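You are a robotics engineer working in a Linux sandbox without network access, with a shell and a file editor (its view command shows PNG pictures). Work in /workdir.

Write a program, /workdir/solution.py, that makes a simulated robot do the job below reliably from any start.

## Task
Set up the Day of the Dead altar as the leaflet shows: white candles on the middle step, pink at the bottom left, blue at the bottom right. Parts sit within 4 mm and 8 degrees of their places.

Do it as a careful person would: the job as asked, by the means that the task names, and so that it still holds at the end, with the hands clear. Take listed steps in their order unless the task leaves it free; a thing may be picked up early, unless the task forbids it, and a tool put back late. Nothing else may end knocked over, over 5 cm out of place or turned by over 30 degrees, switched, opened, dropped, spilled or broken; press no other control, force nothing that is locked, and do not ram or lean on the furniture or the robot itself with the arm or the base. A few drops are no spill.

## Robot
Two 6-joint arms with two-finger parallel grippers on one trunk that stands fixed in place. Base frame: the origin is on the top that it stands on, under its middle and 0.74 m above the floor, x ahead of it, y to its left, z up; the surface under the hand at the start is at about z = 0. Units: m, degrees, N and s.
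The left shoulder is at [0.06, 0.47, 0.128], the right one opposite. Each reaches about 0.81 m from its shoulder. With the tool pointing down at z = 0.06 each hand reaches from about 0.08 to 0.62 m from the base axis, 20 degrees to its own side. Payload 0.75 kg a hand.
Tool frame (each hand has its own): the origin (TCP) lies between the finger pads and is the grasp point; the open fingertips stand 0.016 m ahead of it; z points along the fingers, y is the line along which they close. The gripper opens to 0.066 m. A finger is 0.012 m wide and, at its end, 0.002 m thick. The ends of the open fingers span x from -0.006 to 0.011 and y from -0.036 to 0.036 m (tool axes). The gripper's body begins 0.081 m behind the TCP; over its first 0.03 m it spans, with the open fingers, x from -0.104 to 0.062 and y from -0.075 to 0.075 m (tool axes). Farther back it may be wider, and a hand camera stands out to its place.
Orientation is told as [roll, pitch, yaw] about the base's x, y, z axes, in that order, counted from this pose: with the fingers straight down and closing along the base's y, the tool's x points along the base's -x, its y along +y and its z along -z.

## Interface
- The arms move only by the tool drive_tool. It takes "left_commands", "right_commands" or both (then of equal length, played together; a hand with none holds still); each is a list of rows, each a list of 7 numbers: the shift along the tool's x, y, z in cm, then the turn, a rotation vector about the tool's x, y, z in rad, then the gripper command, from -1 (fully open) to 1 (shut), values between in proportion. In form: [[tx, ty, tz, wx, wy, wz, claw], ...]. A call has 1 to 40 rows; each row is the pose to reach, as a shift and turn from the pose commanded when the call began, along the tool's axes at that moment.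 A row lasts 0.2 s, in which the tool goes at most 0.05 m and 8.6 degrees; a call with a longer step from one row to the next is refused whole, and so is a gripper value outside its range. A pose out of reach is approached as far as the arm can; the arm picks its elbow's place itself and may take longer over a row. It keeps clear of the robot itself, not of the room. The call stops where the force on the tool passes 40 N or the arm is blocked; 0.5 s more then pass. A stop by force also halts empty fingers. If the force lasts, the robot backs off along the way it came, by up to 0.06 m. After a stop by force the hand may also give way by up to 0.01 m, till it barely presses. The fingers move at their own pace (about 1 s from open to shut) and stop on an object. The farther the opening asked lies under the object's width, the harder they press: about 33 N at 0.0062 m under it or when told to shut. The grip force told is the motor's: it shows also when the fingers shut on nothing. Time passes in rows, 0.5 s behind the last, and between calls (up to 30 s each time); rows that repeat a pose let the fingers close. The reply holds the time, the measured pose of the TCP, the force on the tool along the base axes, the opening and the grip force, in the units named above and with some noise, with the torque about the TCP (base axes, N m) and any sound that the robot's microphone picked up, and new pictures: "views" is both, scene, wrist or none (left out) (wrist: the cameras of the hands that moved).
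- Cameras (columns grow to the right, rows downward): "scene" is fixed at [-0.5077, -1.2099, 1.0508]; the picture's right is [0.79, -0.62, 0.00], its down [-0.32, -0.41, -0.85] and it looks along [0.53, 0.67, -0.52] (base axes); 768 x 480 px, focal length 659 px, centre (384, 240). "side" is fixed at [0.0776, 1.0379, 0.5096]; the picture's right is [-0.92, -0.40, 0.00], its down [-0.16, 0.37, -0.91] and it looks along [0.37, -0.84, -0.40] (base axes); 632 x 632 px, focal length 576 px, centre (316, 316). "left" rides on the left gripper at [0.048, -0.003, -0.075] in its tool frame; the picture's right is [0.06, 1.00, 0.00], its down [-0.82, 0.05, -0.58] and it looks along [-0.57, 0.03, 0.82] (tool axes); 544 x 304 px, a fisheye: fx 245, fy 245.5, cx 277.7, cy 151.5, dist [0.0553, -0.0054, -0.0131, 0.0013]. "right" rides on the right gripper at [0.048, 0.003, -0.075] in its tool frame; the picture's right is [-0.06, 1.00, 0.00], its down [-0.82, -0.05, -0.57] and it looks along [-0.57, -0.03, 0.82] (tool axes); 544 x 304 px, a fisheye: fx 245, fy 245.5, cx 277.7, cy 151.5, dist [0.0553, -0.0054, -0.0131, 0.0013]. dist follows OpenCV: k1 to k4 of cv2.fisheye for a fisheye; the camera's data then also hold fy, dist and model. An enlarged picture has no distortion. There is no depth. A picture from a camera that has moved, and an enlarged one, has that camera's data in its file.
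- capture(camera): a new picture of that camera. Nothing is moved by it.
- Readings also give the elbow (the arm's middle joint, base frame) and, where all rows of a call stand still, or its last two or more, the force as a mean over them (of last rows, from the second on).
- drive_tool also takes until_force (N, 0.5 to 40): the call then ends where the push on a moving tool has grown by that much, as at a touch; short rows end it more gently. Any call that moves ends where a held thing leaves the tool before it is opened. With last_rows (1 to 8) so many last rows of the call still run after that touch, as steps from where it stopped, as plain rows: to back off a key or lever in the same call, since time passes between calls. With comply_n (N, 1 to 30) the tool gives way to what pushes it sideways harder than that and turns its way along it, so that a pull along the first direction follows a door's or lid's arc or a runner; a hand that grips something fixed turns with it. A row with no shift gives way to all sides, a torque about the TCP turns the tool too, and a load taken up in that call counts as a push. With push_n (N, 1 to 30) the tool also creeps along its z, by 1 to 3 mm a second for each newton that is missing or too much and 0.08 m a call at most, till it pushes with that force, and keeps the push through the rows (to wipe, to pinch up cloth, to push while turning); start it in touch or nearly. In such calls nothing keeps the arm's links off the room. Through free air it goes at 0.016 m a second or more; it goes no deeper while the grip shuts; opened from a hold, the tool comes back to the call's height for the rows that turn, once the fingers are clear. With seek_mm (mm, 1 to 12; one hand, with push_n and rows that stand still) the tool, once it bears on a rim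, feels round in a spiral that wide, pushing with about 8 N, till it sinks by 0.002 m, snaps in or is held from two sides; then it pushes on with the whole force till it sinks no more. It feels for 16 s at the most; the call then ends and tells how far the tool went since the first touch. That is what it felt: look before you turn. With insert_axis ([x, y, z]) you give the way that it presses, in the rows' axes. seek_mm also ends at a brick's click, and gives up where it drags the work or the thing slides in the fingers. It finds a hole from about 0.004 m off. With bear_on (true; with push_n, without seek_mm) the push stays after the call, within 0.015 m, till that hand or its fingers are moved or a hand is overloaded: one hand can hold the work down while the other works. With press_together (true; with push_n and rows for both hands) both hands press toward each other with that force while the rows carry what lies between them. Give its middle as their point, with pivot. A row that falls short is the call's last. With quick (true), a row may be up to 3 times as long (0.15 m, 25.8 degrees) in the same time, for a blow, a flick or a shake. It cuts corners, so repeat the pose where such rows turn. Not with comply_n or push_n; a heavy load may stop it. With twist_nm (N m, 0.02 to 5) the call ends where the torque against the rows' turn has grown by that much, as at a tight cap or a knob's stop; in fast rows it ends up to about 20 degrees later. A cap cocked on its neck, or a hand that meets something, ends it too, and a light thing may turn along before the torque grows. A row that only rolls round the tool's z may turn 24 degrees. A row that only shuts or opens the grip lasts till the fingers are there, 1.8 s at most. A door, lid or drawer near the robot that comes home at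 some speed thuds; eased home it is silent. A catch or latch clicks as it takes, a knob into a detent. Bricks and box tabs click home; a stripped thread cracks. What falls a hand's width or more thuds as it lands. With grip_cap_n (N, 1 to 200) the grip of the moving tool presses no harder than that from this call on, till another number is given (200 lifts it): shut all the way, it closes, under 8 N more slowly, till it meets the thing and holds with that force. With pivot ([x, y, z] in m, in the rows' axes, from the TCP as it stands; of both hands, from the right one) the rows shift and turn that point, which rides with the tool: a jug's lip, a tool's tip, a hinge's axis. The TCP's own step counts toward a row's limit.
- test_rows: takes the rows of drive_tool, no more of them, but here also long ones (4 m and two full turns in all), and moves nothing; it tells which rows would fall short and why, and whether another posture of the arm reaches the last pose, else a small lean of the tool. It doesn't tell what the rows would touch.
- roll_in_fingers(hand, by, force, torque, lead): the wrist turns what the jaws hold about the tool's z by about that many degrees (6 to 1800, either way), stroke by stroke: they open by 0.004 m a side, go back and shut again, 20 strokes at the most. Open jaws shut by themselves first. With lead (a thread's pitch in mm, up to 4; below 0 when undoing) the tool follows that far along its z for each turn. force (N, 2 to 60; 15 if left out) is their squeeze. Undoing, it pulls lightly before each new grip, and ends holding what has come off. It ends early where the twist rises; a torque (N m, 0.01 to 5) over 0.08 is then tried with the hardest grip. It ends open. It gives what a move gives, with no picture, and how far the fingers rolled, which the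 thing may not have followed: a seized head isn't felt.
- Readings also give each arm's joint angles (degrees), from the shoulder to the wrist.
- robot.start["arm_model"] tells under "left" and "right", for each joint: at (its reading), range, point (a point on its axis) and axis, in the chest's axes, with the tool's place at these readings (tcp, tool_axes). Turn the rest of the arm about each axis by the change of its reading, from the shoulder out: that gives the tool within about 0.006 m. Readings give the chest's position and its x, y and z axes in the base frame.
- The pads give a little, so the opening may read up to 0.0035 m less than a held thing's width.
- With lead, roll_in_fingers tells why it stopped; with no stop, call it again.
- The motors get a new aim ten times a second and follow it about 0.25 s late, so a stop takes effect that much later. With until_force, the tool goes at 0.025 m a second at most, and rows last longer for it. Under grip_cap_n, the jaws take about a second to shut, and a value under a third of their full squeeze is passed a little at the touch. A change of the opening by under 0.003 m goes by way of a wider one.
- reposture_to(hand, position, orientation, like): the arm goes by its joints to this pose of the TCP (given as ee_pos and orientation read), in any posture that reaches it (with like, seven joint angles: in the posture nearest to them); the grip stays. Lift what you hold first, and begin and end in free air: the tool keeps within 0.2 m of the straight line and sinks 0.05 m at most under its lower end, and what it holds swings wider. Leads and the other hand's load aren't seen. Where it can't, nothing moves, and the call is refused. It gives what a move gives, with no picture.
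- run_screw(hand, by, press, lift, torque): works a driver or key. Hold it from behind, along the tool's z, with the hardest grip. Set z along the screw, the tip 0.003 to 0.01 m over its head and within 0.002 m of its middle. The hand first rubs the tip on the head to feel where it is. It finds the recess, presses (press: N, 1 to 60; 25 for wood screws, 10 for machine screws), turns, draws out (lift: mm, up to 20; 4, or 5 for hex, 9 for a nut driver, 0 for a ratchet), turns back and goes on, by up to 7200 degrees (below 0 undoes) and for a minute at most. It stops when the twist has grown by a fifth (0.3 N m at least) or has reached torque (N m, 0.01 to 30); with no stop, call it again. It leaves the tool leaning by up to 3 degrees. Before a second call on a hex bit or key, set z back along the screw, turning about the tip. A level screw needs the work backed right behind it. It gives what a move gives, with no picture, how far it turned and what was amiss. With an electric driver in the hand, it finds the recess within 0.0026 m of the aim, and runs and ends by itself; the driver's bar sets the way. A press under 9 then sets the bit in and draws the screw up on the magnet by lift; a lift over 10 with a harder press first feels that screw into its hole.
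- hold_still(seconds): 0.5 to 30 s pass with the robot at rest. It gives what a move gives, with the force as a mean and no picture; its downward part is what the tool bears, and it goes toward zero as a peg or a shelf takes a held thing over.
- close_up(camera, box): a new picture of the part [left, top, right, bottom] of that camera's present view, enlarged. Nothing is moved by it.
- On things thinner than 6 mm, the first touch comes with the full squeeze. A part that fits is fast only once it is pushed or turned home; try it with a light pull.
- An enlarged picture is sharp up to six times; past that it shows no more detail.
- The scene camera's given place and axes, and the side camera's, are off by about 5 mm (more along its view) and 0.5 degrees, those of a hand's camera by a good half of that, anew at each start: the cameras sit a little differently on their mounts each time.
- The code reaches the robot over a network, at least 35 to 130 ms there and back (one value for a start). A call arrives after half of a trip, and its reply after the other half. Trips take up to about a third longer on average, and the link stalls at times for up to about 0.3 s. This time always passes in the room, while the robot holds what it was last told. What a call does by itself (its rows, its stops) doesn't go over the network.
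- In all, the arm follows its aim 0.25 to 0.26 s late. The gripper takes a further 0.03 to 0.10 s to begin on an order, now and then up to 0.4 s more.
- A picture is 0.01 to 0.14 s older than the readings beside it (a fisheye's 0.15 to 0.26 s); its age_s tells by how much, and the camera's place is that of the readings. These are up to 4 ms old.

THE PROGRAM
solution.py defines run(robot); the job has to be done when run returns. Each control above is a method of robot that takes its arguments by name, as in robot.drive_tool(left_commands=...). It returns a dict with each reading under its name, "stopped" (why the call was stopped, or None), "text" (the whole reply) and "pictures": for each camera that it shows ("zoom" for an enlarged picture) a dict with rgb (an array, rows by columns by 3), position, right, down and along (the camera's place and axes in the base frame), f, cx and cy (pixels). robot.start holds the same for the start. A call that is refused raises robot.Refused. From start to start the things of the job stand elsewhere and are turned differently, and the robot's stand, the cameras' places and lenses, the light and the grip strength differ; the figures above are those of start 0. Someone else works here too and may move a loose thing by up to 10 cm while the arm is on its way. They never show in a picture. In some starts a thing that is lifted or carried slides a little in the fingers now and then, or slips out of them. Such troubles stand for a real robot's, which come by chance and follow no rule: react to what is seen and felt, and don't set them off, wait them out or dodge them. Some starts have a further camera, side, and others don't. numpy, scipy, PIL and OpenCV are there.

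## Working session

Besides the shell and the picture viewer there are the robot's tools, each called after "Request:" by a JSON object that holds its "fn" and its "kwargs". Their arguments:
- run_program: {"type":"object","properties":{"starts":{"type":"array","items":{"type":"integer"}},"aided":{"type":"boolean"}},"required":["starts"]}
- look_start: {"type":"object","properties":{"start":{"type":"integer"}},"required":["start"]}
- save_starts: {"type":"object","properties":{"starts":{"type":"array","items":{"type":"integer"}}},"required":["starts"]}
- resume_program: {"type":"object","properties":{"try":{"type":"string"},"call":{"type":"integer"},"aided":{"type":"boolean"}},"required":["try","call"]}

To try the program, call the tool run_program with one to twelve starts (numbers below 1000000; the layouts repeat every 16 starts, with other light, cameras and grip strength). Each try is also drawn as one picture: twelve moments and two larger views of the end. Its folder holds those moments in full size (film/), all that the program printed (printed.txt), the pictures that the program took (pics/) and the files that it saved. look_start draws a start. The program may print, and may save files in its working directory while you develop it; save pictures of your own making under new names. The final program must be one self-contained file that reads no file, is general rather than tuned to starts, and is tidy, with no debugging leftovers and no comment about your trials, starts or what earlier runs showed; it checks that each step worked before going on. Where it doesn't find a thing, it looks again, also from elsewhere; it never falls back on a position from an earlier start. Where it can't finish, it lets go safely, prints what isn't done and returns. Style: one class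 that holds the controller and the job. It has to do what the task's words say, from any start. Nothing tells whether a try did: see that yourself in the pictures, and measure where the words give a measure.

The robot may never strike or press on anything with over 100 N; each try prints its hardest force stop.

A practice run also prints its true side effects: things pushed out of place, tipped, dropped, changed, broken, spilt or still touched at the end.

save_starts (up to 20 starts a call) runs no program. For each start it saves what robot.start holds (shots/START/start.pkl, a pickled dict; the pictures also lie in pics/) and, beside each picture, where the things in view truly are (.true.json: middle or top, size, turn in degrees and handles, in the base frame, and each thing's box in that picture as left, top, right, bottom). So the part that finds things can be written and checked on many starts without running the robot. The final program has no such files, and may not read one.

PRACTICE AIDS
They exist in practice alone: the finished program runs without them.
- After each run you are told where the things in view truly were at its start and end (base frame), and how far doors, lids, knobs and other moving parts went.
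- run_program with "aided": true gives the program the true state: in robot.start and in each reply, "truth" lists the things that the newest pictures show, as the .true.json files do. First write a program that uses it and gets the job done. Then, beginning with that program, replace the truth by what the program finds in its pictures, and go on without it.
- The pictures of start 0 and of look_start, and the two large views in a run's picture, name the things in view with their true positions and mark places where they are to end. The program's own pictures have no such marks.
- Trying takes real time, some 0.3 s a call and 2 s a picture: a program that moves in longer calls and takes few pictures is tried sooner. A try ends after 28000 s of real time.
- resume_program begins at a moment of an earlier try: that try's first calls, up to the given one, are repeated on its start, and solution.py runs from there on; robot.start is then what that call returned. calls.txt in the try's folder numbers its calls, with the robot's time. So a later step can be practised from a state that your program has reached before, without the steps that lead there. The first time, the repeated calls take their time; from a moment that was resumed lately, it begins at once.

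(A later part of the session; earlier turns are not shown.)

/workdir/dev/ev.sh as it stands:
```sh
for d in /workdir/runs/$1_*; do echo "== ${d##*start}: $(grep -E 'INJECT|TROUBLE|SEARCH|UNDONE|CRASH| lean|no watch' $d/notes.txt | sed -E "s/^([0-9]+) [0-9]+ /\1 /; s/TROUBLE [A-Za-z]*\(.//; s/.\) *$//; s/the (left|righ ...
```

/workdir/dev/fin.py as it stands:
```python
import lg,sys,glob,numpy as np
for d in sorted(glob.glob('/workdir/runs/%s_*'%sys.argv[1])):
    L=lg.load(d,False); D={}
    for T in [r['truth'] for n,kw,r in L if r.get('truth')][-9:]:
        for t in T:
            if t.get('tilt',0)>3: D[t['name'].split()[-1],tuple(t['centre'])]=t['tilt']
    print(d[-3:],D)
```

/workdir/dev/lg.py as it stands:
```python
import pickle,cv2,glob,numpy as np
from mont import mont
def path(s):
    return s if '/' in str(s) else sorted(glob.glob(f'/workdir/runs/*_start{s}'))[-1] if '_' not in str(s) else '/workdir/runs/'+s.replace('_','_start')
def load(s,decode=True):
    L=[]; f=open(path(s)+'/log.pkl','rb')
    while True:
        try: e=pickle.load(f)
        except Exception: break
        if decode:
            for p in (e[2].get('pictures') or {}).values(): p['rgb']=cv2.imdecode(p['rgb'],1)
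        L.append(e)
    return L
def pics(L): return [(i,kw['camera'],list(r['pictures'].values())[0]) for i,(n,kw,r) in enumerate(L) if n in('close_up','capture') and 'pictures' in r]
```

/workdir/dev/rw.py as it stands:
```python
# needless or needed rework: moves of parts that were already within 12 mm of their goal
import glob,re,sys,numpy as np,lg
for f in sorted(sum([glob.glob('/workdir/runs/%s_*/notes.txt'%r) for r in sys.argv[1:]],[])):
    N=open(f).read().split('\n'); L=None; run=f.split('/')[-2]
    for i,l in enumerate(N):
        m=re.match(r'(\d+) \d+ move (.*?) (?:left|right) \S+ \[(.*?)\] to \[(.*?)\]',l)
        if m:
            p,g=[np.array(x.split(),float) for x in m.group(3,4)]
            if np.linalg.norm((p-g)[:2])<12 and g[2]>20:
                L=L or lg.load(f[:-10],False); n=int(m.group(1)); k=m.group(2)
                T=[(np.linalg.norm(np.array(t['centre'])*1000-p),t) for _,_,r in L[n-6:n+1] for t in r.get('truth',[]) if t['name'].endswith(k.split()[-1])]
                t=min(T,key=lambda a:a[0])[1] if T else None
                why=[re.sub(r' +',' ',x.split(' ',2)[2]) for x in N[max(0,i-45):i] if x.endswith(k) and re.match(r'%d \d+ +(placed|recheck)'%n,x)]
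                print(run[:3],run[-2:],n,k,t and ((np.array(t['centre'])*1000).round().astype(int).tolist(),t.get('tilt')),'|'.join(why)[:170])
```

Request:
{"fn": "run_program", "kwargs": {"starts": [72,73,74,75,76,77,78,79,80,81,82,83], "aided": true}}

```text
start 72: the program ran to its end; ended at 1253 s after 490 calls; force stops 0; side effects: none; picture: runs/024_start72/film.png
truly, at the start (base frame, m): wooden cross middle [0.325, -0.227, 0.084], turned -91.0 degrees; clay candlestick middle [0.206, 0.492, 0.022], turned -169.0 degrees; altar candle middle [0.251, -0.151, 0.052], turned -91.0 degrees; clay candlestick middle [-0.052, 0.313, 0.022], turned 155.0 degrees; altar candle middle [0.249, -0.251, 0.052], turned -91.0 degrees; clay candlestick middle [0.408, 0.177, 0.022], turned 48.0 degrees; altar candle middle [0.249, -0.301, 0.052], turned -91.0 degrees; clay candlestick middle [0.268, 0.62, 0.022], turned -179.0 degrees; altar candle middle [0.25, -0.201, 0.052], turned -91.0 degrees; bud vase middle [0.186, 0.6, 0.029], turned 141.0 degrees; paper marigold middle [0.448, -0.203, 0.014], turned -3.0 degrees; bud vase middle [0.134, 0.347, 0.029], turned 178.0 degrees; paper marigold middle [0.488, 0.037, 0.014], turned 86.0 degrees; cane arch middle [0.367, 0.498, 0.117], turned -90.0 degrees; vine ring middle [0.256, 0.411, 0.008], turned -107.0 degrees; gourd bowl middle [0.106, -0.259, 0.021], turned 68.0 degrees
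truly, at the end (base frame, m): wooden cross middle [0.31, 0.12, 0.136], turned 90.0 degrees; clay candlestick middle [0.129, 0.256, 0.049], turned 103.0 degrees; altar candle middle [0.226, 0.215, 0.127], turned -73.0 degrees; clay candlestick middle [0.226, 0.024, 0.081], turned 27.0 degrees; altar candle middle [0.226, 0.024, 0.127], turned -72.0 degrees; clay candlestick middle [0.131, -0.015, 0.049], turned 132.0 degrees; altar candle middle [0.129, 0.256, 0.095], turned -119.0 degrees; clay candlestick middle [0.226, 0.215, 0.081], turned 17.0 degrees; altar candle middle [0.131, -0.014, 0.095], turned -70.0 degrees; bud vase middle [0.302, 0.189, 0.12], turned -146.0 degrees; paper marigold middle [0.301, 0.189, 0.157], turned 67.0 degrees; bud vase middle [0.303, 0.049, 0.12], turned 90.0 degrees; paper marigold middle [0.302, 0.05, 0.157], turned 62.0 degrees; cane arch middle [0.34, 0.12, 0.169], turned -90.0 degrees; vine ring middle [0.226, 0.121, 0.067], turned 174.0 degrees; gourd bowl middle [0.226, 0.121, 0.088], turned -174.0 degrees
The altar is set up.
real 2070 cpu 191

start 73: the program ran to its end; ended at 1099 s after 457 calls; force stops 0; side effects: none; picture: runs/024_start73/film.png
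truly, at the start (base frame, m): wooden cross middle [0.487, -0.3, 0.084], turned -92.0 degrees; clay candlestick middle [0.286, 0.525, 0.022], turned 34.0 degrees; altar candle middle [0.415, -0.222, 0.052], turned -92.0 degrees; clay candlestick middle [0.292, 0.303, 0.022], turned 14.0 degrees; altar candle middle [0.411, -0.322, 0.052], turned -92.0 degrees; clay candlestick middle [0.249, 0.443, 0.022], turned -162.0 degrees; altar candle middle [0.409, -0.371, 0.052], turned -92.0 degrees; clay candlestick middle [0.115, 0.223, 0.022], turned 26.0 degrees; altar candle middle [0.413, -0.272, 0.052], turned -92.0 degrees; bud vase middle [0.426, 0.422, 0.029], turned 85.0 degrees; paper marigold middle [0.529, -0.113, 0.013], turned -179.0 degrees; bud vase middle [0.381, 0.539, 0.029], turned -93.0 degrees; paper marigold middle [0.577, -0.174, 0.013], turned 160.0 degrees; cane arch middle [0.528, 0.453, 0.117], turned -90.0 degrees; vine ring middle [0.428, 0.319, 0.008], turned -98.0 degrees; gourd bowl middle [0.217, -0.34, 0.021], turned 87.0 degrees
truly, at the end (base frame, m): wooden cross middle [0.46, 0.07, 0.136], turned 88.0 degrees; clay candlestick middle [0.279, 0.204, 0.049], turned -25.0 degrees; altar candle middle [0.376, 0.165, 0.127], turned 7.0 degrees; clay candlestick middle [0.376, 0.164, 0.081], turned -29.0 degrees; altar candle middle [0.374, -0.024, 0.127], turned -104.0 degrees; clay candlestick middle [0.279, -0.065, 0.049], turned 18.0 degrees; altar candle middle [0.28, 0.204, 0.095], turned -128.0 degrees; clay candlestick middle [0.374, -0.024, 0.081], turned -97.0 degrees; altar candle middle [0.279, -0.064, 0.095], turned -66.0 degrees; bud vase middle [0.453, 0.0, 0.12], turned -172.0 degrees; paper marigold middle [0.453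, 0.001, 0.157], turned 101.0 degrees; bud vase middle [0.453, 0.14, 0.12], turned -17.0 degrees; paper marigold middle [0.452, 0.14, 0.157], turned 128.0 degrees; cane arch middle [0.492, 0.07, 0.169], turned -90.0 degrees; vine ring middle [0.375, 0.071, 0.067], turned 102.0 degrees; gourd bowl middle [0.375, 0.071, 0.088], turned -148.0 degrees
The altar is set up.
real 1931 cpu 172

start 74: the program ran to its end; ended at 1075 s after 435 calls; force stops 0; side effects: none; picture: runs/024_start74/film.png
truly, at the start (base frame, m): wooden cross middle [0.454, -0.372, 0.084], turned -91.0 degrees; clay candlestick middle [0.381, 0.253, 0.022], turned 94.0 degrees; altar candle middle [0.38, -0.295, 0.052], turned -91.0 degrees; clay candlestick middle [0.276, 0.228, 0.022], turned 68.0 degrees; altar candle middle [0.379, -0.395, 0.052], turned -91.0 degrees; clay candlestick middle [0.146, 0.203, 0.022], turned 118.0 degrees; altar candle middle [0.378, -0.445, 0.052], turned -91.0 degrees; clay candlestick middle [0.358, 0.432, 0.022], turned -59.0 degrees; altar candle middle [0.38, -0.345, 0.052], turned -91.0 degrees; bud vase middle [0.147, 0.339, 0.029], turned -162.0 degrees; paper marigold middle [0.656, -0.486, 0.013], turned -61.0 degrees; bud vase middle [0.208, 0.095, 0.029], turned -168.0 degrees; paper marigold middle [0.431, -0.262, 0.032], turned 146.0 degrees; cane arch middle [0.531, 0.338, 0.117], turned -92.0 degrees; gourd bowl middle [0.241, -0.462, 0.021], turned -68.0 degrees; clay saucer middle [0.277, -0.288, 0.012], turned 116.0 degrees
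truly, at the end (base frame, m): wooden cross middle [0.46, -0.03, 0.136], turned -89.0 degrees; clay candlestick middle [0.376, 0.065, 0.081], turned 48.0 degrees; altar candle middle [0.377, 0.065, 0.127], turned -9.0 degrees; clay candlestick middle [0.281, 0.106, 0.049], turned 51.0 degrees; altar candle middle [0.376, -0.124, 0.127], turned -105.0 degrees; clay candlestick middle [0.377, -0.124, 0.081], turned 59.0 degrees; altar candle middle [0.281, 0.106, 0.095], turned -68.0 degrees; clay candlestick middle [0.28, -0.164, 0.049], turned -60.0 degrees; altar candle middle [0.28, -0.164, 0.095], turned -52.0 degrees; bud vase middle [0.453, 0.039, 0.12], turned 18.0 degrees; paper marigold middle [0.452, 0.04, 0.157], turned 69.0 degrees; bud vase middle [0.453, -0.1, 0.12], turned -152.0 degrees; paper marigold middle [0.452, -0.1, 0.157], turned -70.0 degrees; cane arch middle [0.49, -0.031, 0.169], turned -90.0 degrees; vine ring middle [0.375, -0.031, 0.067], turned -108.0 degrees; gourd bowl middle [0.375, -0.031, 0.088], turned 87.0 degrees
The altar is set up.
real 1873 cpu 170

start 75: the program ran to its end; ended at 1286 s after 502 calls; force stops 0; side effects: none; picture: runs/024_start75/film.png
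truly, at the start (base frame, m): wooden cross middle [0.484, -0.236, 0.084], turned -91.0 degrees; clay candlestick middle [0.358, 0.522, 0.022], turned 120.0 degrees; altar candle middle [0.41, -0.16, 0.052], turned -91.0 degrees; clay candlestick middle [0.347, 0.287, 0.022], turned 146.0 degrees; altar candle middle [0.408, -0.26, 0.052], turned -91.0 degrees; clay candlestick middle [0.349, 0.405, 0.022], turned -55.0 degrees; altar candle middle [0.407, -0.31, 0.052], turned -91.0 degrees; clay candlestick middle [0.145, 0.323, 0.022], turned -35.0 degrees; altar candle middle [0.409, -0.21, 0.052], turned -91.0 degrees; bud vase middle [0.239, 0.305, 0.029], turned 119.0 degrees; paper marigold middle [0.416, -0.416, 0.014], turned 89.0 degrees; bud vase middle [0.448, 0.445, 0.029], turned 0.0 degrees; paper marigold middle [0.601, -0.22, 0.014], turned -165.0 degrees; cane arch middle [0.532, 0.433, 0.117], turned -88.0 degrees; vine ring middle [0.447, 0.327, 0.008], turned -81.0 degrees; gourd bowl middle [0.2, -0.318, 0.021], turned 133.0 degrees
truly, at the end (base frame, m): wooden cross middle [0.46, 0.069, 0.136], turned 90.0 degrees; clay candlestick middle [0.376, -0.026, 0.081], turned 136.0 degrees; altar candle middle [0.377, 0.165, 0.127], turned 9.0 degrees; clay candlestick middle [0.376, 0.164, 0.081], turned 144.0 degrees; altar candle middle [0.376, -0.025, 0.127], turned -90.0 degrees; clay candlestick middle [0.28, 0.204, 0.049], turned -80.0 degrees; altar candle middle [0.28, 0.205, 0.095], turned -135.0 degrees; clay candlestick middle [0.281, -0.065, 0.049], turned -171.0 degrees; altar candle middle [0.28, -0.065, 0.095], turned -66.0 degrees; bud vase middle [0.452, 0.14, 0.12], turned 65.0 degrees; paper marigold middle [0.454,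 0.141, 0.157], turned 115.0 degrees; bud vase middle [0.452, 0.0, 0.12], turned 85.0 degrees; paper marigold middle [0.45, 0.001, 0.157], turned 151.0 degrees; cane arch middle [0.49, 0.07, 0.169], turned -90.0 degrees; vine ring middle [0.376, 0.071, 0.067], turned 114.0 degrees; gourd bowl middle [0.376, 0.071, 0.088], turned -105.0 degrees
The altar is set up.
real 2177 cpu 212

start 76: the program ran to its end; ended at 1203 s after 473 calls; force stops 0; side effects: none; picture: runs/024_start76/film.png
truly, at the start (base frame, m): wooden cross middle [0.465, -0.287, 0.084], turned -92.0 degrees; clay candlestick middle [0.307, 0.251, 0.022], turned 31.0 degrees; altar candle middle [0.392, -0.209, 0.052], turned -92.0 degrees; clay candlestick middle [0.102, 0.18, 0.022], turned -102.0 degrees; altar candle middle [0.389, -0.309, 0.052], turned -92.0 degrees; clay candlestick middle [0.204, 0.054, 0.022], turned 174.0 degrees; altar candle middle [0.388, -0.359, 0.052], turned -92.0 degrees; clay candlestick middle [0.224, 0.326, 0.022], turned -29.0 degrees; altar candle middle [0.391, -0.259, 0.052], turned -92.0 degrees; bud vase middle [0.252, 0.405, 0.029], turned 98.0 degrees; paper marigold middle [0.586, -0.321, 0.014], turned -147.0 degrees; bud vase middle [0.435, 0.255, 0.029], turned 165.0 degrees; paper marigold middle [0.611, -0.192, 0.014], turned 107.0 degrees; cane arch middle [0.51, 0.367, 0.117], turned -92.0 degrees; vine ring middle [0.604, -0.037, 0.008], turned 145.0 degrees; gourd bowl middle [0.412, -0.525, 0.021], turned 124.0 degrees
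truly, at the end (base frame, m): wooden cross middle [0.46, 0.02, 0.136], turned 89.0 degrees; clay candlestick middle [0.281, 0.155, 0.049], turned 16.0 degrees; altar candle middle [0.375, 0.114, 0.127], turned 2.0 degrees; clay candlestick middle [0.376, -0.075, 0.081], turned -120.0 degrees; altar candle middle [0.376, -0.075, 0.127], turned -115.0 degrees; clay candlestick middle [0.375, 0.114, 0.081], turned 141.0 degrees; altar candle middle [0.28, 0.156, 0.095], turned 39.0 degrees; clay candlestick middle [0.281, -0.116, 0.049], turned 45.0 degrees; altar candle middle [0.281, -0.115, 0.095], turned -62.0 degrees; bud vase middle [0.452, 0.089, 0.12], turned -139.0 degrees; paper marigold middle [0.451, 0.088, 0.157], turned 120.0 degrees; bud vase middle [0.453, -0.05, 0.12], turned -135.0 degrees; paper marigold middle [0.453, -0.05, 0.157], turned 123.0 degrees; cane arch middle [0.49, 0.02, 0.169], turned -90.0 degrees; vine ring middle [0.375, 0.019, 0.067], turned -50.0 degrees; gourd bowl middle [0.375, 0.019, 0.088], turned -146.0 degrees
The altar is set up.
real 1981 cpu 187

start 77: the program ran to its end; ended at 1304 s after 496 calls; force stops 0; side effects: none; picture: runs/024_start77/film.png
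truly, at the start (base frame, m): wooden cross middle [0.408, -0.155, 0.084], turned -78.0 degrees; clay candlestick middle [0.209, 0.077, 0.022], turned 18.0 degrees; altar candle middle [0.319, -0.098, 0.052], turned -78.0 degrees; clay candlestick middle [0.194, 0.334, 0.022], turned 38.0 degrees; altar candle middle [0.34, -0.196, 0.052], turned -78.0 degrees; clay candlestick middle [0.566, 0.143, 0.022], turned 45.0 degrees; altar candle middle [0.351, -0.245, 0.052], turned -78.0 degrees; clay candlestick middle [0.399, 0.355, 0.022], turned 152.0 degrees; altar candle middle [0.329, -0.147, 0.052], turned -78.0 degrees; bud vase middle [0.182, 0.559, 0.029], turned 18.0 degrees; paper marigold middle [0.513, -0.167, 0.014], turned -4.0 degrees; bud vase middle [0.334, 0.479, 0.029], turned -40.0 degrees; paper marigold middle [0.618, -0.063, 0.014], turned -112.0 degrees; cane arch middle [0.526, 0.47, 0.117], turned -90.0 degrees; vine ring middle [0.232, 0.424, 0.008], turned 86.0 degrees; gourd bowl middle [0.119, -0.038, 0.021], turned -85.0 degrees
truly, at the end (base frame, m): wooden cross middle [0.46, 0.12, 0.136], turned 90.0 degrees; clay candlestick middle [0.374, 0.024, 0.081], turned -162.0 degrees; altar candle middle [0.377, 0.214, 0.127], turned -61.0 degrees; clay candlestick middle [0.28, 0.256, 0.049], turned 35.0 degrees; altar candle middle [0.374, 0.025, 0.127], turned -108.0 degrees; clay candlestick middle [0.281, -0.016, 0.049], turned 123.0 degrees; altar candle middle [0.281, 0.256, 0.095], turned -131.0 degrees; clay candlestick middle [0.377, 0.214, 0.081], turned 89.0 degrees; altar candle middle [0.28, -0.016, 0.095], turned -63.0 degrees; bud vase middle [0.453, 0.189, 0.12], turned 179.0 degrees; paper marigold middle [0.453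, 0.189, 0.157], turned 41.0 degrees; bud vase middle [0.453, 0.05, 0.12], turned 96.0 degrees; paper marigold middle [0.452, 0.05, 0.157], turned 140.0 degrees; cane arch middle [0.49, 0.12, 0.169], turned -90.0 degrees; vine ring middle [0.374, 0.12, 0.067], turned -1.0 degrees; gourd bowl middle [0.374, 0.121, 0.088], turned -70.0 degrees
The altar is set up.
real 2042 cpu 185

start 78: the program ran to its end; ended at 1183 s after 460 calls; force stops 0; side effects: none; picture: runs/024_start78/film.png
truly, at the start (base frame, m): wooden cross middle [0.44, -0.284, 0.084], turned -81.0 degrees; clay candlestick middle [0.311, 0.514, 0.022], turned 106.0 degrees; altar candle middle [0.354, -0.221, 0.052], turned -81.0 degrees; clay candlestick middle [0.073, 0.265, 0.022], turned -140.0 degrees; altar candle middle [0.369, -0.32, 0.052], turned -81.0 degrees; clay candlestick middle [0.257, 0.314, 0.022], turned 115.0 degrees; altar candle middle [0.377, -0.369, 0.052], turned -81.0 degrees; clay candlestick middle [0.134, 0.17, 0.022], turned 86.0 degrees; altar candle middle [0.362, -0.27, 0.052], turned -81.0 degrees; bud vase middle [0.238, 0.409, 0.029], turned 51.0 degrees; paper marigold middle [0.041, -0.129, 0.014], turned 84.0 degrees; bud vase middle [0.143, 0.236, 0.029], turned -2.0 degrees; paper marigold middle [0.57, -0.142, 0.014], turned 171.0 degrees; cane arch middle [0.471, 0.39, 0.117], turned -88.0 degrees; vine ring middle [0.547, -0.025, 0.008], turned 102.0 degrees; gourd bowl middle [0.243, -0.398, 0.021], turned -107.0 degrees
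truly, at the end (base frame, m): wooden cross middle [0.41, 0.02, 0.136], turned -91.0 degrees; clay candlestick middle [0.324, -0.074, 0.081], turned -42.0 degrees; altar candle middle [0.327, 0.115, 0.127], turned 30.0 degrees; clay candlestick middle [0.228, -0.115, 0.049], turned 100.0 degrees; altar candle middle [0.325, -0.075, 0.127], turned -76.0 degrees; clay candlestick middle [0.23, 0.154, 0.049], turned 102.0 degrees; altar candle middle [0.23, 0.154, 0.095], turned 17.0 degrees; clay candlestick middle [0.326, 0.114, 0.081], turned 87.0 degrees; altar candle middle [0.229, -0.115, 0.095], turned -56.0 degrees; bud vase middle [0.403, 0.089, 0.12], turned -130.0 degrees; paper marigold middle [0.403, 0.089, 0.157], turned 96.0 degrees; bud vase middle [0.402, -0.05, 0.12], turned -55.0 degrees; paper marigold middle [0.402, -0.05, 0.157], turned 164.0 degrees; cane arch middle [0.44, 0.02, 0.169], turned -90.0 degrees; vine ring middle [0.325, 0.021, 0.067], turned 32.0 degrees; gourd bowl middle [0.325, 0.02, 0.088], turned 29.0 degrees
The altar is set up.
real 2060 cpu 185

start 79: the program ran to its end; ended at 1197 s after 487 calls; force stops 0; side effects: none; picture: runs/024_start79/film.png
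truly, at the start (base frame, m): wooden cross middle [0.526, -0.232, 0.084], turned -87.0 degrees; clay candlestick middle [0.409, 0.416, 0.022], turned 25.0 degrees; altar candle middle [0.447, -0.161, 0.052], turned -87.0 degrees; clay candlestick middle [0.438, 0.569, 0.022], turned 87.0 degrees; altar candle middle [0.453, -0.261, 0.052], turned -87.0 degrees; clay candlestick middle [0.611, 0.077, 0.022], turned 91.0 degrees; altar candle middle [0.456, -0.311, 0.052], turned -87.0 degrees; clay candlestick middle [0.32, 0.337, 0.022], turned -67.0 degrees; altar candle middle [0.45, -0.211, 0.052], turned -87.0 degrees; bud vase middle [0.45, 0.497, 0.029], turned 16.0 degrees; paper marigold middle [0.314, -0.142, 0.013], turned 115.0 degrees; bud vase middle [0.175, 0.343, 0.029], turned -67.0 degrees; paper marigold middle [0.114, -0.091, 0.014], turned 70.0 degrees; cane arch middle [0.515, 0.405, 0.117], turned -90.0 degrees; vine ring middle [0.411, 0.302, 0.008], turned -69.0 degrees; gourd bowl middle [0.227, -0.357, 0.021], turned 9.0 degrees
truly, at the end (base frame, m): wooden cross middle [0.46, 0.07, 0.136], turned 90.0 degrees; clay candlestick middle [0.279, -0.066, 0.049], turned -18.0 degrees; altar candle middle [0.376, 0.166, 0.127], turned -15.0 degrees; clay candlestick middle [0.376, 0.165, 0.081], turned 0.0 degrees; altar candle middle [0.376, -0.025, 0.127], turned -107.0 degrees; clay candlestick middle [0.376, -0.025, 0.081], turned 2.0 degrees; altar candle middle [0.281, 0.205, 0.095], turned -126.0 degrees; clay candlestick middle [0.281, 0.204, 0.049], turned -23.0 degrees; altar candle middle [0.279, -0.066, 0.095], turned -110.0 degrees; bud vase middle [0.452, -0.001, 0.12], turned -27.0 degrees; paper marigold middle [0.453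, 0.001, 0.157], turned 96.0 degrees; bud vase middle [0.451, 0.139, 0.12], turned -172.0 degrees; paper marigold middle [0.452, 0.139, 0.157], turned 97.0 degrees; cane arch middle [0.49, 0.07, 0.169], turned -90.0 degrees; vine ring middle [0.376, 0.07, 0.067], turned 96.0 degrees; gourd bowl middle [0.376, 0.07, 0.088], turned 146.0 degrees
The altar is set up.
real 2029 cpu 182

start 80: the program ran to its end; ended at 1356 s after 503 calls; force stops 0; side effects: none; picture: runs/024_start80/film.png
truly, at the start (base frame, m): wooden cross middle [0.46, -0.274, 0.084], turned -62.0 degrees; clay candlestick middle [0.356, 0.316, 0.022], turned 100.0 degrees; altar candle middle [0.359, -0.242, 0.052], turned -62.0 degrees; clay candlestick middle [0.117, 0.228, 0.022], turned 128.0 degrees; altar candle middle [0.405, -0.331, 0.052], turned -62.0 degrees; clay candlestick middle [0.297, 0.457, 0.022], turned -173.0 degrees; altar candle middle [0.429, -0.375, 0.052], turned -62.0 degrees; clay candlestick middle [0.199, 0.293, 0.022], turned 178.0 degrees; altar candle middle [0.382, -0.287, 0.052], turned -62.0 degrees; bud vase middle [0.293, 0.538, 0.029], turned 17.0 degrees; paper marigold middle [0.536, -0.383, 0.013], turned 163.0 degrees; bud vase middle [0.407, 0.502, 0.029], turned -172.0 degrees; paper marigold middle [0.666, -0.046, 0.014], turned 90.0 degrees; cane arch middle [0.507, 0.428, 0.117], turned -91.0 degrees; vine ring middle [0.6, 0.125, 0.008], turned 144.0 degrees; gourd bowl middle [0.212, -0.315, 0.021], turned 22.0 degrees
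truly, at the end (base frame, m): wooden cross middle [0.46, 0.07, 0.136], turned 88.0 degrees; clay candlestick middle [0.376, 0.165, 0.081], turned 53.0 degrees; altar candle middle [0.376, 0.166, 0.127], turned 46.0 degrees; clay candlestick middle [0.28, 0.205, 0.049], turned 159.0 degrees; altar candle middle [0.375, -0.024, 0.127], turned 48.0 degrees; clay candlestick middle [0.374, -0.025, 0.081], turned -6.0 degrees; altar candle middle [0.281, 0.205, 0.095], turned -105.0 degrees; clay candlestick middle [0.28, -0.063, 0.049], turned 149.0 degrees; altar candle middle [0.28, -0.063, 0.095], turned -35.0 degrees; bud vase middle [0.453, 0.139, 0.12], turned 107.0 degrees; paper marigold middle [0.452, 0.14, 0.157], turned 177.0 degrees; bud vase middle [0.453, 0.0, 0.12], turned 171.0 degrees; paper marigold middle [0.453, -0.001, 0.157], turned 105.0 degrees; cane arch middle [0.49, 0.07, 0.169], turned -90.0 degrees; vine ring middle [0.376, 0.07, 0.067], turned -158.0 degrees; gourd bowl middle [0.376, 0.07, 0.088], turned 132.0 degrees
The altar is set up.
real 2081 cpu 186

start 81: the program ran to its end; ended at 1122 s after 457 calls; force stops 0; side effects: none; picture: runs/024_start81/film.png
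truly, at the start (base frame, m): wooden cross middle [0.377, -0.361, 0.084], turned -103.0 degrees; clay candlestick middle [0.108, 0.091, 0.022], turned 124.0 degrees; altar candle middle [0.32, -0.272, 0.052], turned -103.0 degrees; clay candlestick middle [0.22, 0.5, 0.022], turned -151.0 degrees; altar candle middle [0.298, -0.369, 0.052], turned -103.0 degrees; clay candlestick middle [0.193, 0.366, 0.022], turned 25.0 degrees; altar candle middle [0.287, -0.418, 0.052], turned -103.0 degrees; clay candlestick middle [0.131, 0.267, 0.022], turned -70.0 degrees; altar candle middle [0.309, -0.32, 0.052], turned -103.0 degrees; bud vase middle [0.041, 0.214, 0.029], turned -98.0 degrees; paper marigold middle [0.51, -0.081, 0.014], turned 84.0 degrees; bud vase middle [0.3, 0.456, 0.029], turned -33.0 degrees; paper marigold middle [0.197, -0.186, 0.027], turned 140.0 degrees; cane arch middle [0.412, 0.345, 0.117], turned -89.0 degrees; vine ring middle [0.309, 0.297, 0.008], turned 109.0 degrees; gourd bowl middle [0.179, -0.329, 0.021], turned 28.0 degrees
truly, at the end (base frame, m): wooden cross middle [0.36, 0.02, 0.136], turned -89.0 degrees; clay candlestick middle [0.276, -0.075, 0.081], turned -103.0 degrees; altar candle middle [0.275, 0.115, 0.127], turned -105.0 degrees; clay candlestick middle [0.18, -0.114, 0.049], turned -19.0 degrees; altar candle middle [0.275, -0.074, 0.127], turned -90.0 degrees; clay candlestick middle [0.18, 0.155, 0.049], turned -6.0 degrees; altar candle middle [0.18, 0.156, 0.095], turned -138.0 degrees; clay candlestick middle [0.275, 0.114, 0.081], turned -128.0 degrees; altar candle middle [0.179, -0.113, 0.095], turned 108.0 degrees; bud vase middle [0.352, -0.05, 0.12], turned 172.0 degrees; paper marigold middle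 [0.352, 0.09, 0.157], turned 63.0 degrees; bud vase middle [0.352, 0.089, 0.12], turned 68.0 degrees; paper marigold middle [0.351, -0.05, 0.157], turned -63.0 degrees; cane arch middle [0.39, 0.02, 0.169], turned -90.0 degrees; vine ring middle [0.276, 0.02, 0.067], turned -87.0 degrees; gourd bowl middle [0.276, 0.02, 0.088], turned 136.0 degrees
The altar is set up.
real 2056 cpu 189

start 82: the program ran to its end; ended at 1109 s after 441 calls; force stops 0; side effects: none; picture: runs/024_start82/film.png
truly, at the start (base frame, m): wooden cross middle [0.436, -0.225, 0.084], turned -96.0 degrees; clay candlestick middle [0.214, 0.283, 0.022], turned 3.0 degrees; altar candle middle [0.369, -0.142, 0.052], turned -96.0 degrees; clay candlestick middle [0.238, 0.353, 0.022], turned -23.0 degrees; altar candle middle [0.359, -0.242, 0.052], turned -96.0 degrees; clay candlestick middle [0.313, 0.321, 0.022], turned 145.0 degrees; altar candle middle [0.353, -0.292, 0.052], turned -96.0 degrees; clay candlestick middle [0.354, 0.577, 0.022], turned -152.0 degrees; altar candle middle [0.364, -0.192, 0.052], turned -96.0 degrees; bud vase middle [0.218, 0.536, 0.029], turned -39.0 degrees; paper marigold middle [0.681, -0.277, 0.014], turned 29.0 degrees; bud vase middle [0.349, 0.447, 0.029], turned -23.0 degrees; paper marigold middle [0.604, -0.12, 0.013], turned -16.0 degrees; cane arch middle [0.517, 0.442, 0.117], turned -92.0 degrees; vine ring middle [0.603, -0.001, 0.008], turned 13.0 degrees; gourd bowl middle [0.402, -0.479, 0.021], turned -24.0 degrees
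truly, at the end (base frame, m): wooden cross middle [0.46, 0.07, 0.136], turned 89.0 degrees; clay candlestick middle [0.281, 0.206, 0.049], turned 5.0 degrees; altar candle middle [0.376, 0.166, 0.127], turned -108.0 degrees; clay candlestick middle [0.281, -0.064, 0.049], turned 173.0 degrees; altar candle middle [0.374, -0.024, 0.127], turned -107.0 degrees; clay candlestick middle [0.374, -0.024, 0.081], turned -155.0 degrees; altar candle middle [0.281, 0.206, 0.095], turned -157.0 degrees; clay candlestick middle [0.376, 0.166, 0.081], turned 116.0 degrees; altar candle middle [0.281, -0.064, 0.095], turned -82.0 degrees; bud vase middle [0.453, 0.139, 0.12], turned 64.0 degrees; paper marigold middle [0.452, 0.14, 0.157], turned 80.0 degrees; bud vase middle [0.452, -0.001, 0.12], turned 113.0 degrees; paper marigold middle [0.452, 0.0, 0.157], turned 77.0 degrees; cane arch middle [0.49, 0.07, 0.169], turned -90.0 degrees; vine ring middle [0.375, 0.071, 0.067], turned 139.0 degrees; gourd bowl middle [0.375, 0.071, 0.088], turned 97.0 degrees
The altar is set up.
real 2012 cpu 187

start 83: the program ran to its end; ended at 1221 s after 499 calls; force stops 0; side effects: none; picture: runs/024_start83/film.png
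truly, at the start (base frame, m): wooden cross middle [0.449, -0.184, 0.084], turned -87.0 degrees; clay candlestick middle [0.112, 0.04, 0.022], turned -152.0 degrees; altar candle middle [0.371, -0.112, 0.052], turned -87.0 degrees; clay candlestick middle [0.311, 0.436, 0.022], turned 54.0 degrees; altar candle middle [0.376, -0.212, 0.052], turned -87.0 degrees; clay candlestick middle [0.049, 0.172, 0.022], turned 107.0 degrees; altar candle middle [0.378, -0.262, 0.052], turned -87.0 degrees; clay candlestick middle [0.139, 0.58, 0.022], turned -44.0 degrees; altar candle middle [0.373, -0.162, 0.052], turned -87.0 degrees; bud vase middle [0.275, 0.33, 0.029], turned 118.0 degrees; paper marigold middle [0.177, -0.279, 0.014], turned -135.0 degrees; bud vase middle [0.489, 0.268, 0.029], turned 168.0 degrees; paper marigold middle [0.303, -0.351, 0.013], turned -115.0 degrees; cane arch middle [0.483, 0.45, 0.117], turned -94.0 degrees; vine ring middle [0.502, 0.17, 0.008], turned 165.0 degrees; gourd bowl middle [0.199, -0.133, 0.021], turned -88.0 degrees
truly, at the end (base frame, m): wooden cross middle [0.41, 0.12, 0.136], turned 90.0 degrees; clay candlestick middle [0.325, 0.216, 0.081], turned -137.0 degrees; altar candle middle [0.326, 0.216, 0.127], turned -84.0 degrees; clay candlestick middle [0.231, 0.256, 0.049], turned 13.0 degrees; altar candle middle [0.324, 0.025, 0.127], turned -105.0 degrees; clay candlestick middle [0.324, 0.024, 0.081], turned -177.0 degrees; altar candle middle [0.231, 0.256, 0.095], turned -131.0 degrees; clay candlestick middle [0.23, -0.015, 0.049], turned 142.0 degrees; altar candle middle [0.23, -0.014, 0.095], turned -58.0 degrees; bud vase middle [0.402, 0.189, 0.12], turned -132.0 degrees; paper marigold middle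 [0.401, 0.19, 0.157], turned 106.0 degrees; bud vase middle [0.402, 0.05, 0.12], turned -40.0 degrees; paper marigold middle [0.402, 0.05, 0.157], turned 86.0 degrees; cane arch middle [0.437, 0.12, 0.169], turned -90.0 degrees; vine ring middle [0.326, 0.121, 0.067], turned -179.0 degrees; gourd bowl middle [0.326, 0.122, 0.088], turned -49.0 degrees
The altar is set up.
real 2061 cpu 190
```

```bash
cd /workdir/dev; sh ev.sh 024; python - 024 < rw.py; python - 024 < fin.py; for d in ../runs/024_*; do grep -E "placed.*(tamal|plate)" $d/notes.txt | sed -E 's/ +/ /g' | cut -c1-100; done
```

```text
== 72: ; 157 things have been moved; 269 fingers missed candlestick; 490 UNDONE []
== 73: ; 457 UNDONE []
== 74: ; 435 UNDONE []
== 75: ; 141 things have been moved; 201 vase slipped out; 235 things have been moved; 502 UNDONE []
== 76: ; 222 things have been moved; 473 UNDONE []
== 77: ; 176 things have been movedx2; 496 UNDONE []
== 78: ; 122 things have been movedx2; 289 lean 2.00; 460 UNDONE []
== 79: ; 305 fingers missed candlestick; 408 things have been moved; 487 UNDONE []
== 80: ; 145 things have been moved; 162 vase slipped out; 175 things have been movedx2; 503 UNDONE []
== 81: ; 379 things have been moved; 457 UNDONE []
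== 82: ; 441 UNDONE []
== 83: ; 340 fingers missed candlestick; 499 UNDONE []
024 75 194 vase ([452, 0, 121], 5)  placed 0.74 [ 0.12 -0.22 1.29] [-3.67 -2.86 -2. ] [0.62 0.74 0.74 0.75] vase
024 77 227 marigold ([453, 189, 157], 0)  placed 0.61 [ 0.63 3.77 -1.65] [ 3. 0.08 -1. ] [0.53 0.53 0.61 0.63] marigold
024 82 414 tamal None  placed 0.93 [-0.94 3.4 0.32] [-0.36 -0.01 -0.84] [0.93] tamal
024 83 253 bowl ([326, 122, 88], 5)  placed 0.86 [1.5 1.39 0.49] [ 5.37 1.37 -1.76] [0.77 0.75 0.86 0.83] bowl
t72 {}
t73 {}
t74 {}
t75 {}
t76 {}
t77 {}
t78 {}
t79 {}
t80 {}
t81 {}
t82 {}
t83 {}
437 1114 placed 0.95 [-0.68 -1.25 0.09] [-0. 0.01 0.53] [0.95] plate
458 1166 placed 0.92 [-0.05 0.77 -0.21] [-0.61 0.32 0.52] [0.92] plate
478 1218 placed 0.94 [0.12 0.04 0.6 ] [-0.2 -0.09 -0. ] [0.94] tamal
430 1024 placed 0.95 [0.7 0.49 0.05] [ 0.2 -0.03 -0.05] [0.95] plate
445 1059 placed 0.91 [1.33 0.58 0.51] [-0.21 0.09 -1.04] [0.91] tamal
408 995 placed 0.99 [0.74 0.28 0.26] [0.2 0.17 0.34] [0.99] plate
423 1032 placed 0.92 [-0.3 2.02 0.57] [-0.03 0.07 0.12] [0.92] tamal
80 210 placed 0.86 [-0.54 -0.27 -0.16] [ 0. 0. -0.85] [0.86] tamal
471 1211 placed 0.97 [0.82 0.37 0.28] [0.05 0.26 0.44] [0.97] plate
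490 1246 placed 0.91 [0.61 1.14 0.43] [ 0.15 -0.16 -0.14] [0.91] tamal
446 1125 placed 0.96 [ 0.89 -0.57 0.56] [0.08 0.23 0.8 ] [0.96] plate
461 1161 placed 0.91 [0.79 0.56 0.5 ] [-0.27 -0.09 0.09] [0.91] tamal
80 224 placed 0.89 [-0.06 0.74 0.09] [-0.03 -0.14 0.12] [0.89] plate
469 1224 placed 0.95 [ 1.04 0.78 -0.3 ] [-0.53 0.02 0.42] [0.95] plate
484 1263 placed 0.90 [ 1.36 0.25 -0.48] [ 0.37 0.4 -0.43] [0.9] tamal
428 1104 placed 0.98 [ 0.75 -0.39 -0.18] [ 0.09 -0.1 -0.34] [0.98] plate
448 1144 placed 0.94 [ 1.54 -0.04 0.49] [-0.4 0.13 0.3 ] [0.94] tamal
456 1113 placed 0.98 [ 0.12 -0.09 0.34] [ 0.05 0.3 -0.77] [0.98] plate
475 1157 placed 0.92 [-0.17 0.78 0.58] [-0.02 -0.09 0.1 ] [0.92] tamal
476 1269 placed 0.96 [0.55 0.04 0.23] [ 0.15 -0.13 0.22] [0.96] plate
491 1312 placed 0.97 [ 0.22 -2.7 -0.63] [0.53 0.25 0.7 ] [0.97] tamal
430 1044 placed 0.98 [ 0.38 -0.18 0.3 ] [-0. 0.01 -0.34] [0.98] plate
445 1085 placed 0.88 [0.48 1.33 0.5 ] [ 0.12 -0.03 -0.5 ] [0.88] tamal
399 1006 placed 0.96 [1.37 0.44 0.16] [0.06 0.08 0.63] [0.96] plate
414 1042 placed 0.93 [-0.94 3.4 0.32] [-0.36 -0.01 -0.84] [0.93] tamal
429 1073 placed 0.95 [1.09 0.54 0.66] [ 0.08 -0.01 0.47] [0.95] tamal
466 1137 placed 0.95 [ 0.76 -1.18 -0.82] [-0.46 -0.14 -0.09] [0.95] plate
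487 1184 placed 0.94 [ 1.4 -1.78 0.47] [-0.44 -0.1 -0.18] [0.94] tamal
```

View /workdir/runs/024_start83/film.png

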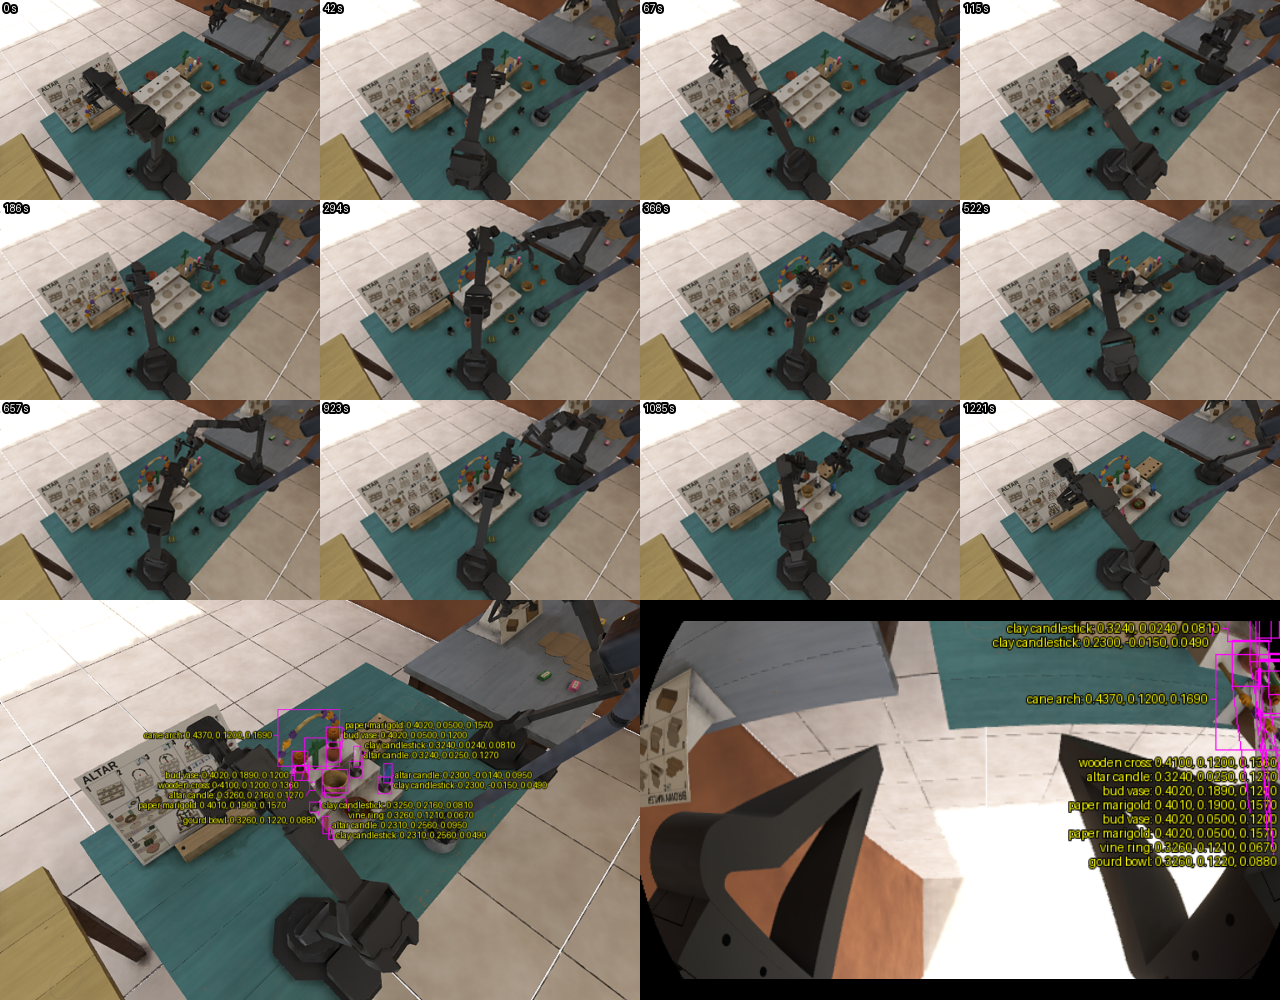

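```bash
cd /workdir/dev; cat mv.py nt.sh; sh nt.sh 024_72 255 285 | cut -c1-170 | grep -v register; sh nt.sh 024_72 425 460 | cut -c1-170 | grep -v -E "register|land"
```

```text
import lg,sys,numpy as np
L=lg.load(sys.argv[1],False); a,b=int(sys.argv[2]),int(sys.argv[3]); seen={}
for i,(n,kw,r) in enumerate(L[:b+1]):
    if 'left_ee_pos' in r: P=[(np.array(r[h+'_ee_pos'])*1000).round().astype(int).tolist() for h in('left','right')]
    for t in r.get('truth',[]):
        if not any(k in t['name'] for k in sys.argv[4:]): continue
        c=np.array(t['centre'])*1000; S=seen.setdefault(t['name'],[])
        if all(np.linalg.norm(c-s)>1.8 for s in S):
            S.append(c)
            if i>=a: print(i,n,t['name'],c.round(),t.get('tilt'),P)
# nt.sh run from to [extra filter]
grep -v -E "register|land|credit|presence|seek|CHECKP${4:+|$4}" /workdir/runs/$(echo $1 | sed 's/_/_start/')/notes.txt | awk -v a=$2 -v b=$3 '($1+0>=a && $1+0<=b)' | sed -E 's/^([0-9]+) [0-9]+ /\1 /; s/  */ /g' | cut -c1-170
257 dipped -2.19 [ 0.71 -0.3 0.81]
261 placed 0.83 [ 1.2 -1.16 0.15] [ 0.15 -0.59 0.15] [0.83] candlestick
261 move candlestick left -14.29 [412.18 175.87 22.12] to [228.67 24.55 59. ] tilt 20.00 open 46
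265 before grasp 0.97 [-0.34 -0.65 2.48] [ 1.36 -0.8 -10.04] [0.8 0.84 0.97] candlestick
266 at grasp [-0.82 -0.32 -4.27 0.26 -0.46 0.34]
267 width 0.00 30
269 TROUBLE RuntimeError('the fingers missed the candlestick') 
284 recheck 0.81 [ 0.29 -0.08 -0.36] [-0.24 -0.01 -0.04] [0.81] arch
284 recheck 0.86 [-0.09 -0.06 0.09] [-0.32 -0.85 -0.04] [0.86] marigold
284 recheck 0.93 [ 0.63 -0.01 0.07] [0.55 0.59 0.15] [0.93] marigold
284 recheck 0.91 [-0.08 0.04 0.2 ] [ 0.04 0.17 -1.23] [0.91] cross
284 recheck 0.87 [ 0.33 -0.11 -0.34] [ 0.03 -0.06 -0.29] [0.87] bowl
284 recheck 0.85 [ 0.08 0.27 -0.09] [0.36 0.07 0.08] [0.85] candlestick
284 recheck 0.15 [ -4.22 -40.87 -2.68] [-1.18 -0.47 6.94] [0. 0. 0. 0.15] candlestick
284 move candlestick left -13.79 [-48.42 313.95 22.43] to [228.67 24.55 59. ] tilt 20.00 open 46
426 measure 0.93 [ 0.51 -0.26 -0.74 0.88 -0.37 -0.07] [0.93]
433 dipped -2.96 [ 0.02 -1.53 0.04]
437 placed 0.95 [-0.68 -1.25 0.09] [-0. 0.01 0.53] [0.95] plate
437 move plate left -43.57 [ 79.32 -161.25 11.09] to [133.89 119.77 27. ] tilt 40.00 open 12
438 route left 61 3 [30. 26.09]
440 before grasp 1.00 [ 0.61 -0.06 -0.03] [ 0.04 -0.01 0.55] [1.] plate
441 at grasp [-1.32 -0.08 -1.36 -0.15 -0.15 0.19]
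442 width 1.90 4
443 route left 45 4 [22. 20.2]
447 measure 0.90 [ 0.21 0.33 -0.09 -0.71 0.23 -0.02] [0.9]
454 dipped -2.87 [-0.08 0.66 0.13]
458 placed 0.92 [-0.05 0.77 -0.21] [-0.61 0.32 0.52] [0.92] plate
458 move tamal left -22.29 [298.74 496.42 12.53] to [133.89 119.77 37. ] tilt 20.00 open 50
459 route left 31 4 [29.99 29.43]
```

```bash
cd /workdir/dev; python - 024_72 200 284 candlestick < mv.py | tail -5; echo; python - 024_79 290 320 candlestick < mv.py | tail -4; echo;  python - 024_83 325 345 candlestick < mv.py | tail -4; for r in 024_72:157 024_75:141 024_75:235 024_76:222 024_77:176 024_78:122 024_79:408 024_80:145 024_80:175 024_81:379; do echo $r; sh nt.sh ${r%:*} ${r#*:} ${r#*:} TROUBLE; done
```

```text
251 drive_tool clay candlestick [225. 216.  88.] 0 [[222, 217, 105], [214, 41, 216]]
253 drive_tool clay candlestick [226. 217.  86.] 1 [[224, 217, 104], [214, 41, 216]]
255 drive_tool clay candlestick [225. 215.  86.] 0 [[222, 216, 104], [214, 41, 216]]
257 drive_tool clay candlestick [226. 214.  81.] 0 [[224, 215, 98], [214, 41, 217]]
266 drive_tool clay candlestick [403.  97.  22.] 0 [[416, 178, 48], [265, -113, 252]]

295 drive_tool clay candlestick [376. -26.  81.] 0 [[379, 164, 303], [377, -24, 98]]
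302 drive_tool clay candlestick [250. 336.  22.] 0 [[325, 338, 40], [307, 60, 218]]

329 drive_tool clay candlestick [230. 254.  49.] 0 [[235, 244, 66], [158, 52, 222]]
337 drive_tool clay candlestick [203. 546.  22.] 0 [[131, 591, 36], [284, -136, 220]]
024_72:157
157 before grasp 0.94 [11.55 -0.3 4.82] [-3.18 2.45 8.4 ] [0.24 0.31 0.94] marigold
157 gone []
024_75:141
141 gone [('vase', array([238.7 , 304.64, 29.94]))]
024_75:235
235 before grasp 0.94 [9.71 3.73 5.22] [ 1.44 1.19 -7.99] [0.23 0.94] marigold
235 gone []
024_76:222
222 before grasp 0.91 [ 3.45 -11.37 -2.74] [ 1.47 -8.49 -9.33] [0.1 0.24 0.91] marigold
222 gone []
024_77:176
176 before grasp 0.94 [11.25 -0.11 7.44] [-4.63 -5.19 9.5 ] [0.17 0.28 0.94] marigold
176 gone []
024_78:122
122 gone [('vase', array([232.21, 414.29, 30.07]))]
024_79:408
408 before grasp 0.83 [ 7.66 4.65 -2.49] [ 5.31 -9.82 6.95] [0.75 0.75 0.83 0.83] blue candle
408 gone []
024_80:145
145 gone [('vase', array([400.63, 504.94, 29.41]))]
024_80:175
175 before grasp 0.69 [-8.43 7.44 3.09] [-5.65 -3.31 29.95] [0.36 0.48 0.64 0.69] vase
175 gone []
024_81:379
379 before grasp 0.98 [7.71 4.85 0.95] [ 6.65 -11.78 5.69] [0.8 0.8 0.98] blue candle
379 gone []
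```

```bash
cd /workdir/dev; python - 024_81 0 385 "altar candle" < mv.py | grep -E " -(3|4)[0-9][0-9]\. +[0-9]+\.\]" | tail -12; sh nt.sh 024_81 360 410 "recheck"; grep "before grasp.*candle$" ../runs/024_*/notes.txt | sed -E 's/ +/ /g' | cut -c16-140 | awk '{print}' | sort -k6 | head -60 | tail -48 | awk 'NR%3==0'
```

```text
0 start altar candle [ 298. -369.   52.] 0 [[396, 469, 247], [371, -457, 252]]
0 start altar candle [ 287. -418.   52.] 0 [[396, 469, 247], [371, -457, 252]]
0 start altar candle [ 309. -320.   52.] 0 [[396, 469, 247], [371, -457, 252]]
347 drive_tool altar candle [ 296. -371.  123.] 1 [[354, 180, 401], [296, -367, 158]]
363 drive_tool altar candle [ 290. -429.  120.] 1 [[308, 210, 262], [295, -429, 157]]
360 before grasp 0.97 [0.23 0.54 0.31] [-0.02 -0.37 -0.01] [0.97] pink candle
361 at grasp [ 1.73 -0.72 0.98 -0.3 -0.05 0.03]
362 width 16.80 18
363 route right 34 3 [25.01 29.94]
366 measure 0.84 [ 1.34 -0.02 1.44 -0.33 -0.95 0.07] [0.84]
371 dipped -5.18 [-0.39 0.44 16.82]
372 lowered [-0.45 0.77 1.68]
376 placed 0.98 [-0.3 0.68 1. ] [-0.26 0.37 0.44] [0.98] pink candle
376 move blue candle right -12.67 [ 308.76 -321.74 51.69] to [ 181.06 -115.41 49. ] tilt 0.00 open 34
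377 route right 47 3 [30. 30.]
379 before grasp 0.98 [7.71 4.85 0.95] [ 6.65 -11.78 5.69] [0.8 0.8 0.98] blue candle
379 gone []
379 TROUBLE RuntimeError('things have been moved') 
391 move blue candle right -11.77 [ 308.09 -321.23 52.35] to [ 181.06 -115.41 49. ] tilt 30.00 open 34
394 before grasp 1.00 [ 0.15 -0.29 0.46] [ 0.13 -0.54 0.03] [1.] blue candle
395 at grasp [-0.78 -0.57 -0.62 0.03 -0.04 -0.22]
396 width 16.60 18
401 measure 0.91 [-0.15 -0.1 -0.34 0.13 0.96 0.08] [0.91]
403 dipped -7.68 [ 0.42 0.86 14.32]
404 lowered [-0.21 1.4 0.67]
408 placed 1.00 [-0.47 2.1 -0.05] [0.38 0.08 0.13] [1.] blue candle
408 move plate left -24.03 [ 102.7 -211.25 11.51] to [181.92 19.58 27. ] tilt 40.00 open 12
rt75/notes.txt:436 1140 before grasp 0.71 [ 0.39 -0.31 0.15] [0.14 0.2 0. ] [0.71 0.71 0.74 0.73] blue candle
rt80/notes.txt:405 1095 before grasp 0.93 [-0.01 0.14 0.83] [0.27 0.11 0.25] [0.93] white candle
rt82/notes.txt:347 893 before grasp 1.00 [-0.09 -0.09 -0.8 ] [0.4 0.23 0.06] [1.] pink candle
rt79/notes.txt:371 907 before grasp 0.86 [-0.13 0.09 0.41] [-0.02 0.14 0.08] [0.86] white candle
rt81/notes.txt:328 781 before grasp 0.97 [-0.21 -0.86 0.18] [ 0.66 -0.48 -0.02] [0.97] white candle
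rt77/notes.txt:413 1097 before grasp 0.94 [-0.29 -0.18 -0.24] [ 0.41 -0.02 0.03] [0.94] pink candle
rt78/notes.txt:376 984 before grasp 0.99 [-0.32 -0.22 0.43] [-0.07 -0.08 0.18] [0.99] pink candle
rt79/notes.txt:423 1042 before grasp 0.95 [-0.45 0.03 0.19] [ 0.24 0.39 -0.03] [0.95] blue candle
rt83/notes.txt:406 1003 before grasp 0.93 [-0.5 0.57 0.56] [-0.33 -0.1 0.02] [0.93] pink candle
rt73/notes.txt:340 820 before grasp 0.83 [-0.63 0.18 0.02] [-0.25 -0.25 -0.04] [0.83] white candle
rt83/notes.txt:389 962 before grasp 0.75 [-0.72 0.72 0.59] [-0.26 0.01 -0.01] [0.75 0.73] white candle
rt83/notes.txt:372 923 before grasp 0.94 [-0.86 -0.07 0.24] [-0.36 -0.05 -0.1 ] [0.94] white candle
rt74/notes.txt:377 928 before grasp 0.85 [0.14 0.09 0.1 ] [ 0.06 0.18 -0. ] [0.85] blue candle
rt81/notes.txt:360 861 before grasp 0.97 [0.23 0.54 0.31] [-0.02 -0.37 -0.01] [0.97] pink candle
rt80/notes.txt:438 1181 before grasp 0.86 [0.54 0.74 0.24] [-0.19 0.23 -0.11] [0.86] blue candle
rt81/notes.txt:379 906 before grasp 0.98 [7.71 4.85 0.95] [ 6.65 -11.78 5.69] [0.8 0.8 0.98] blue candle
```

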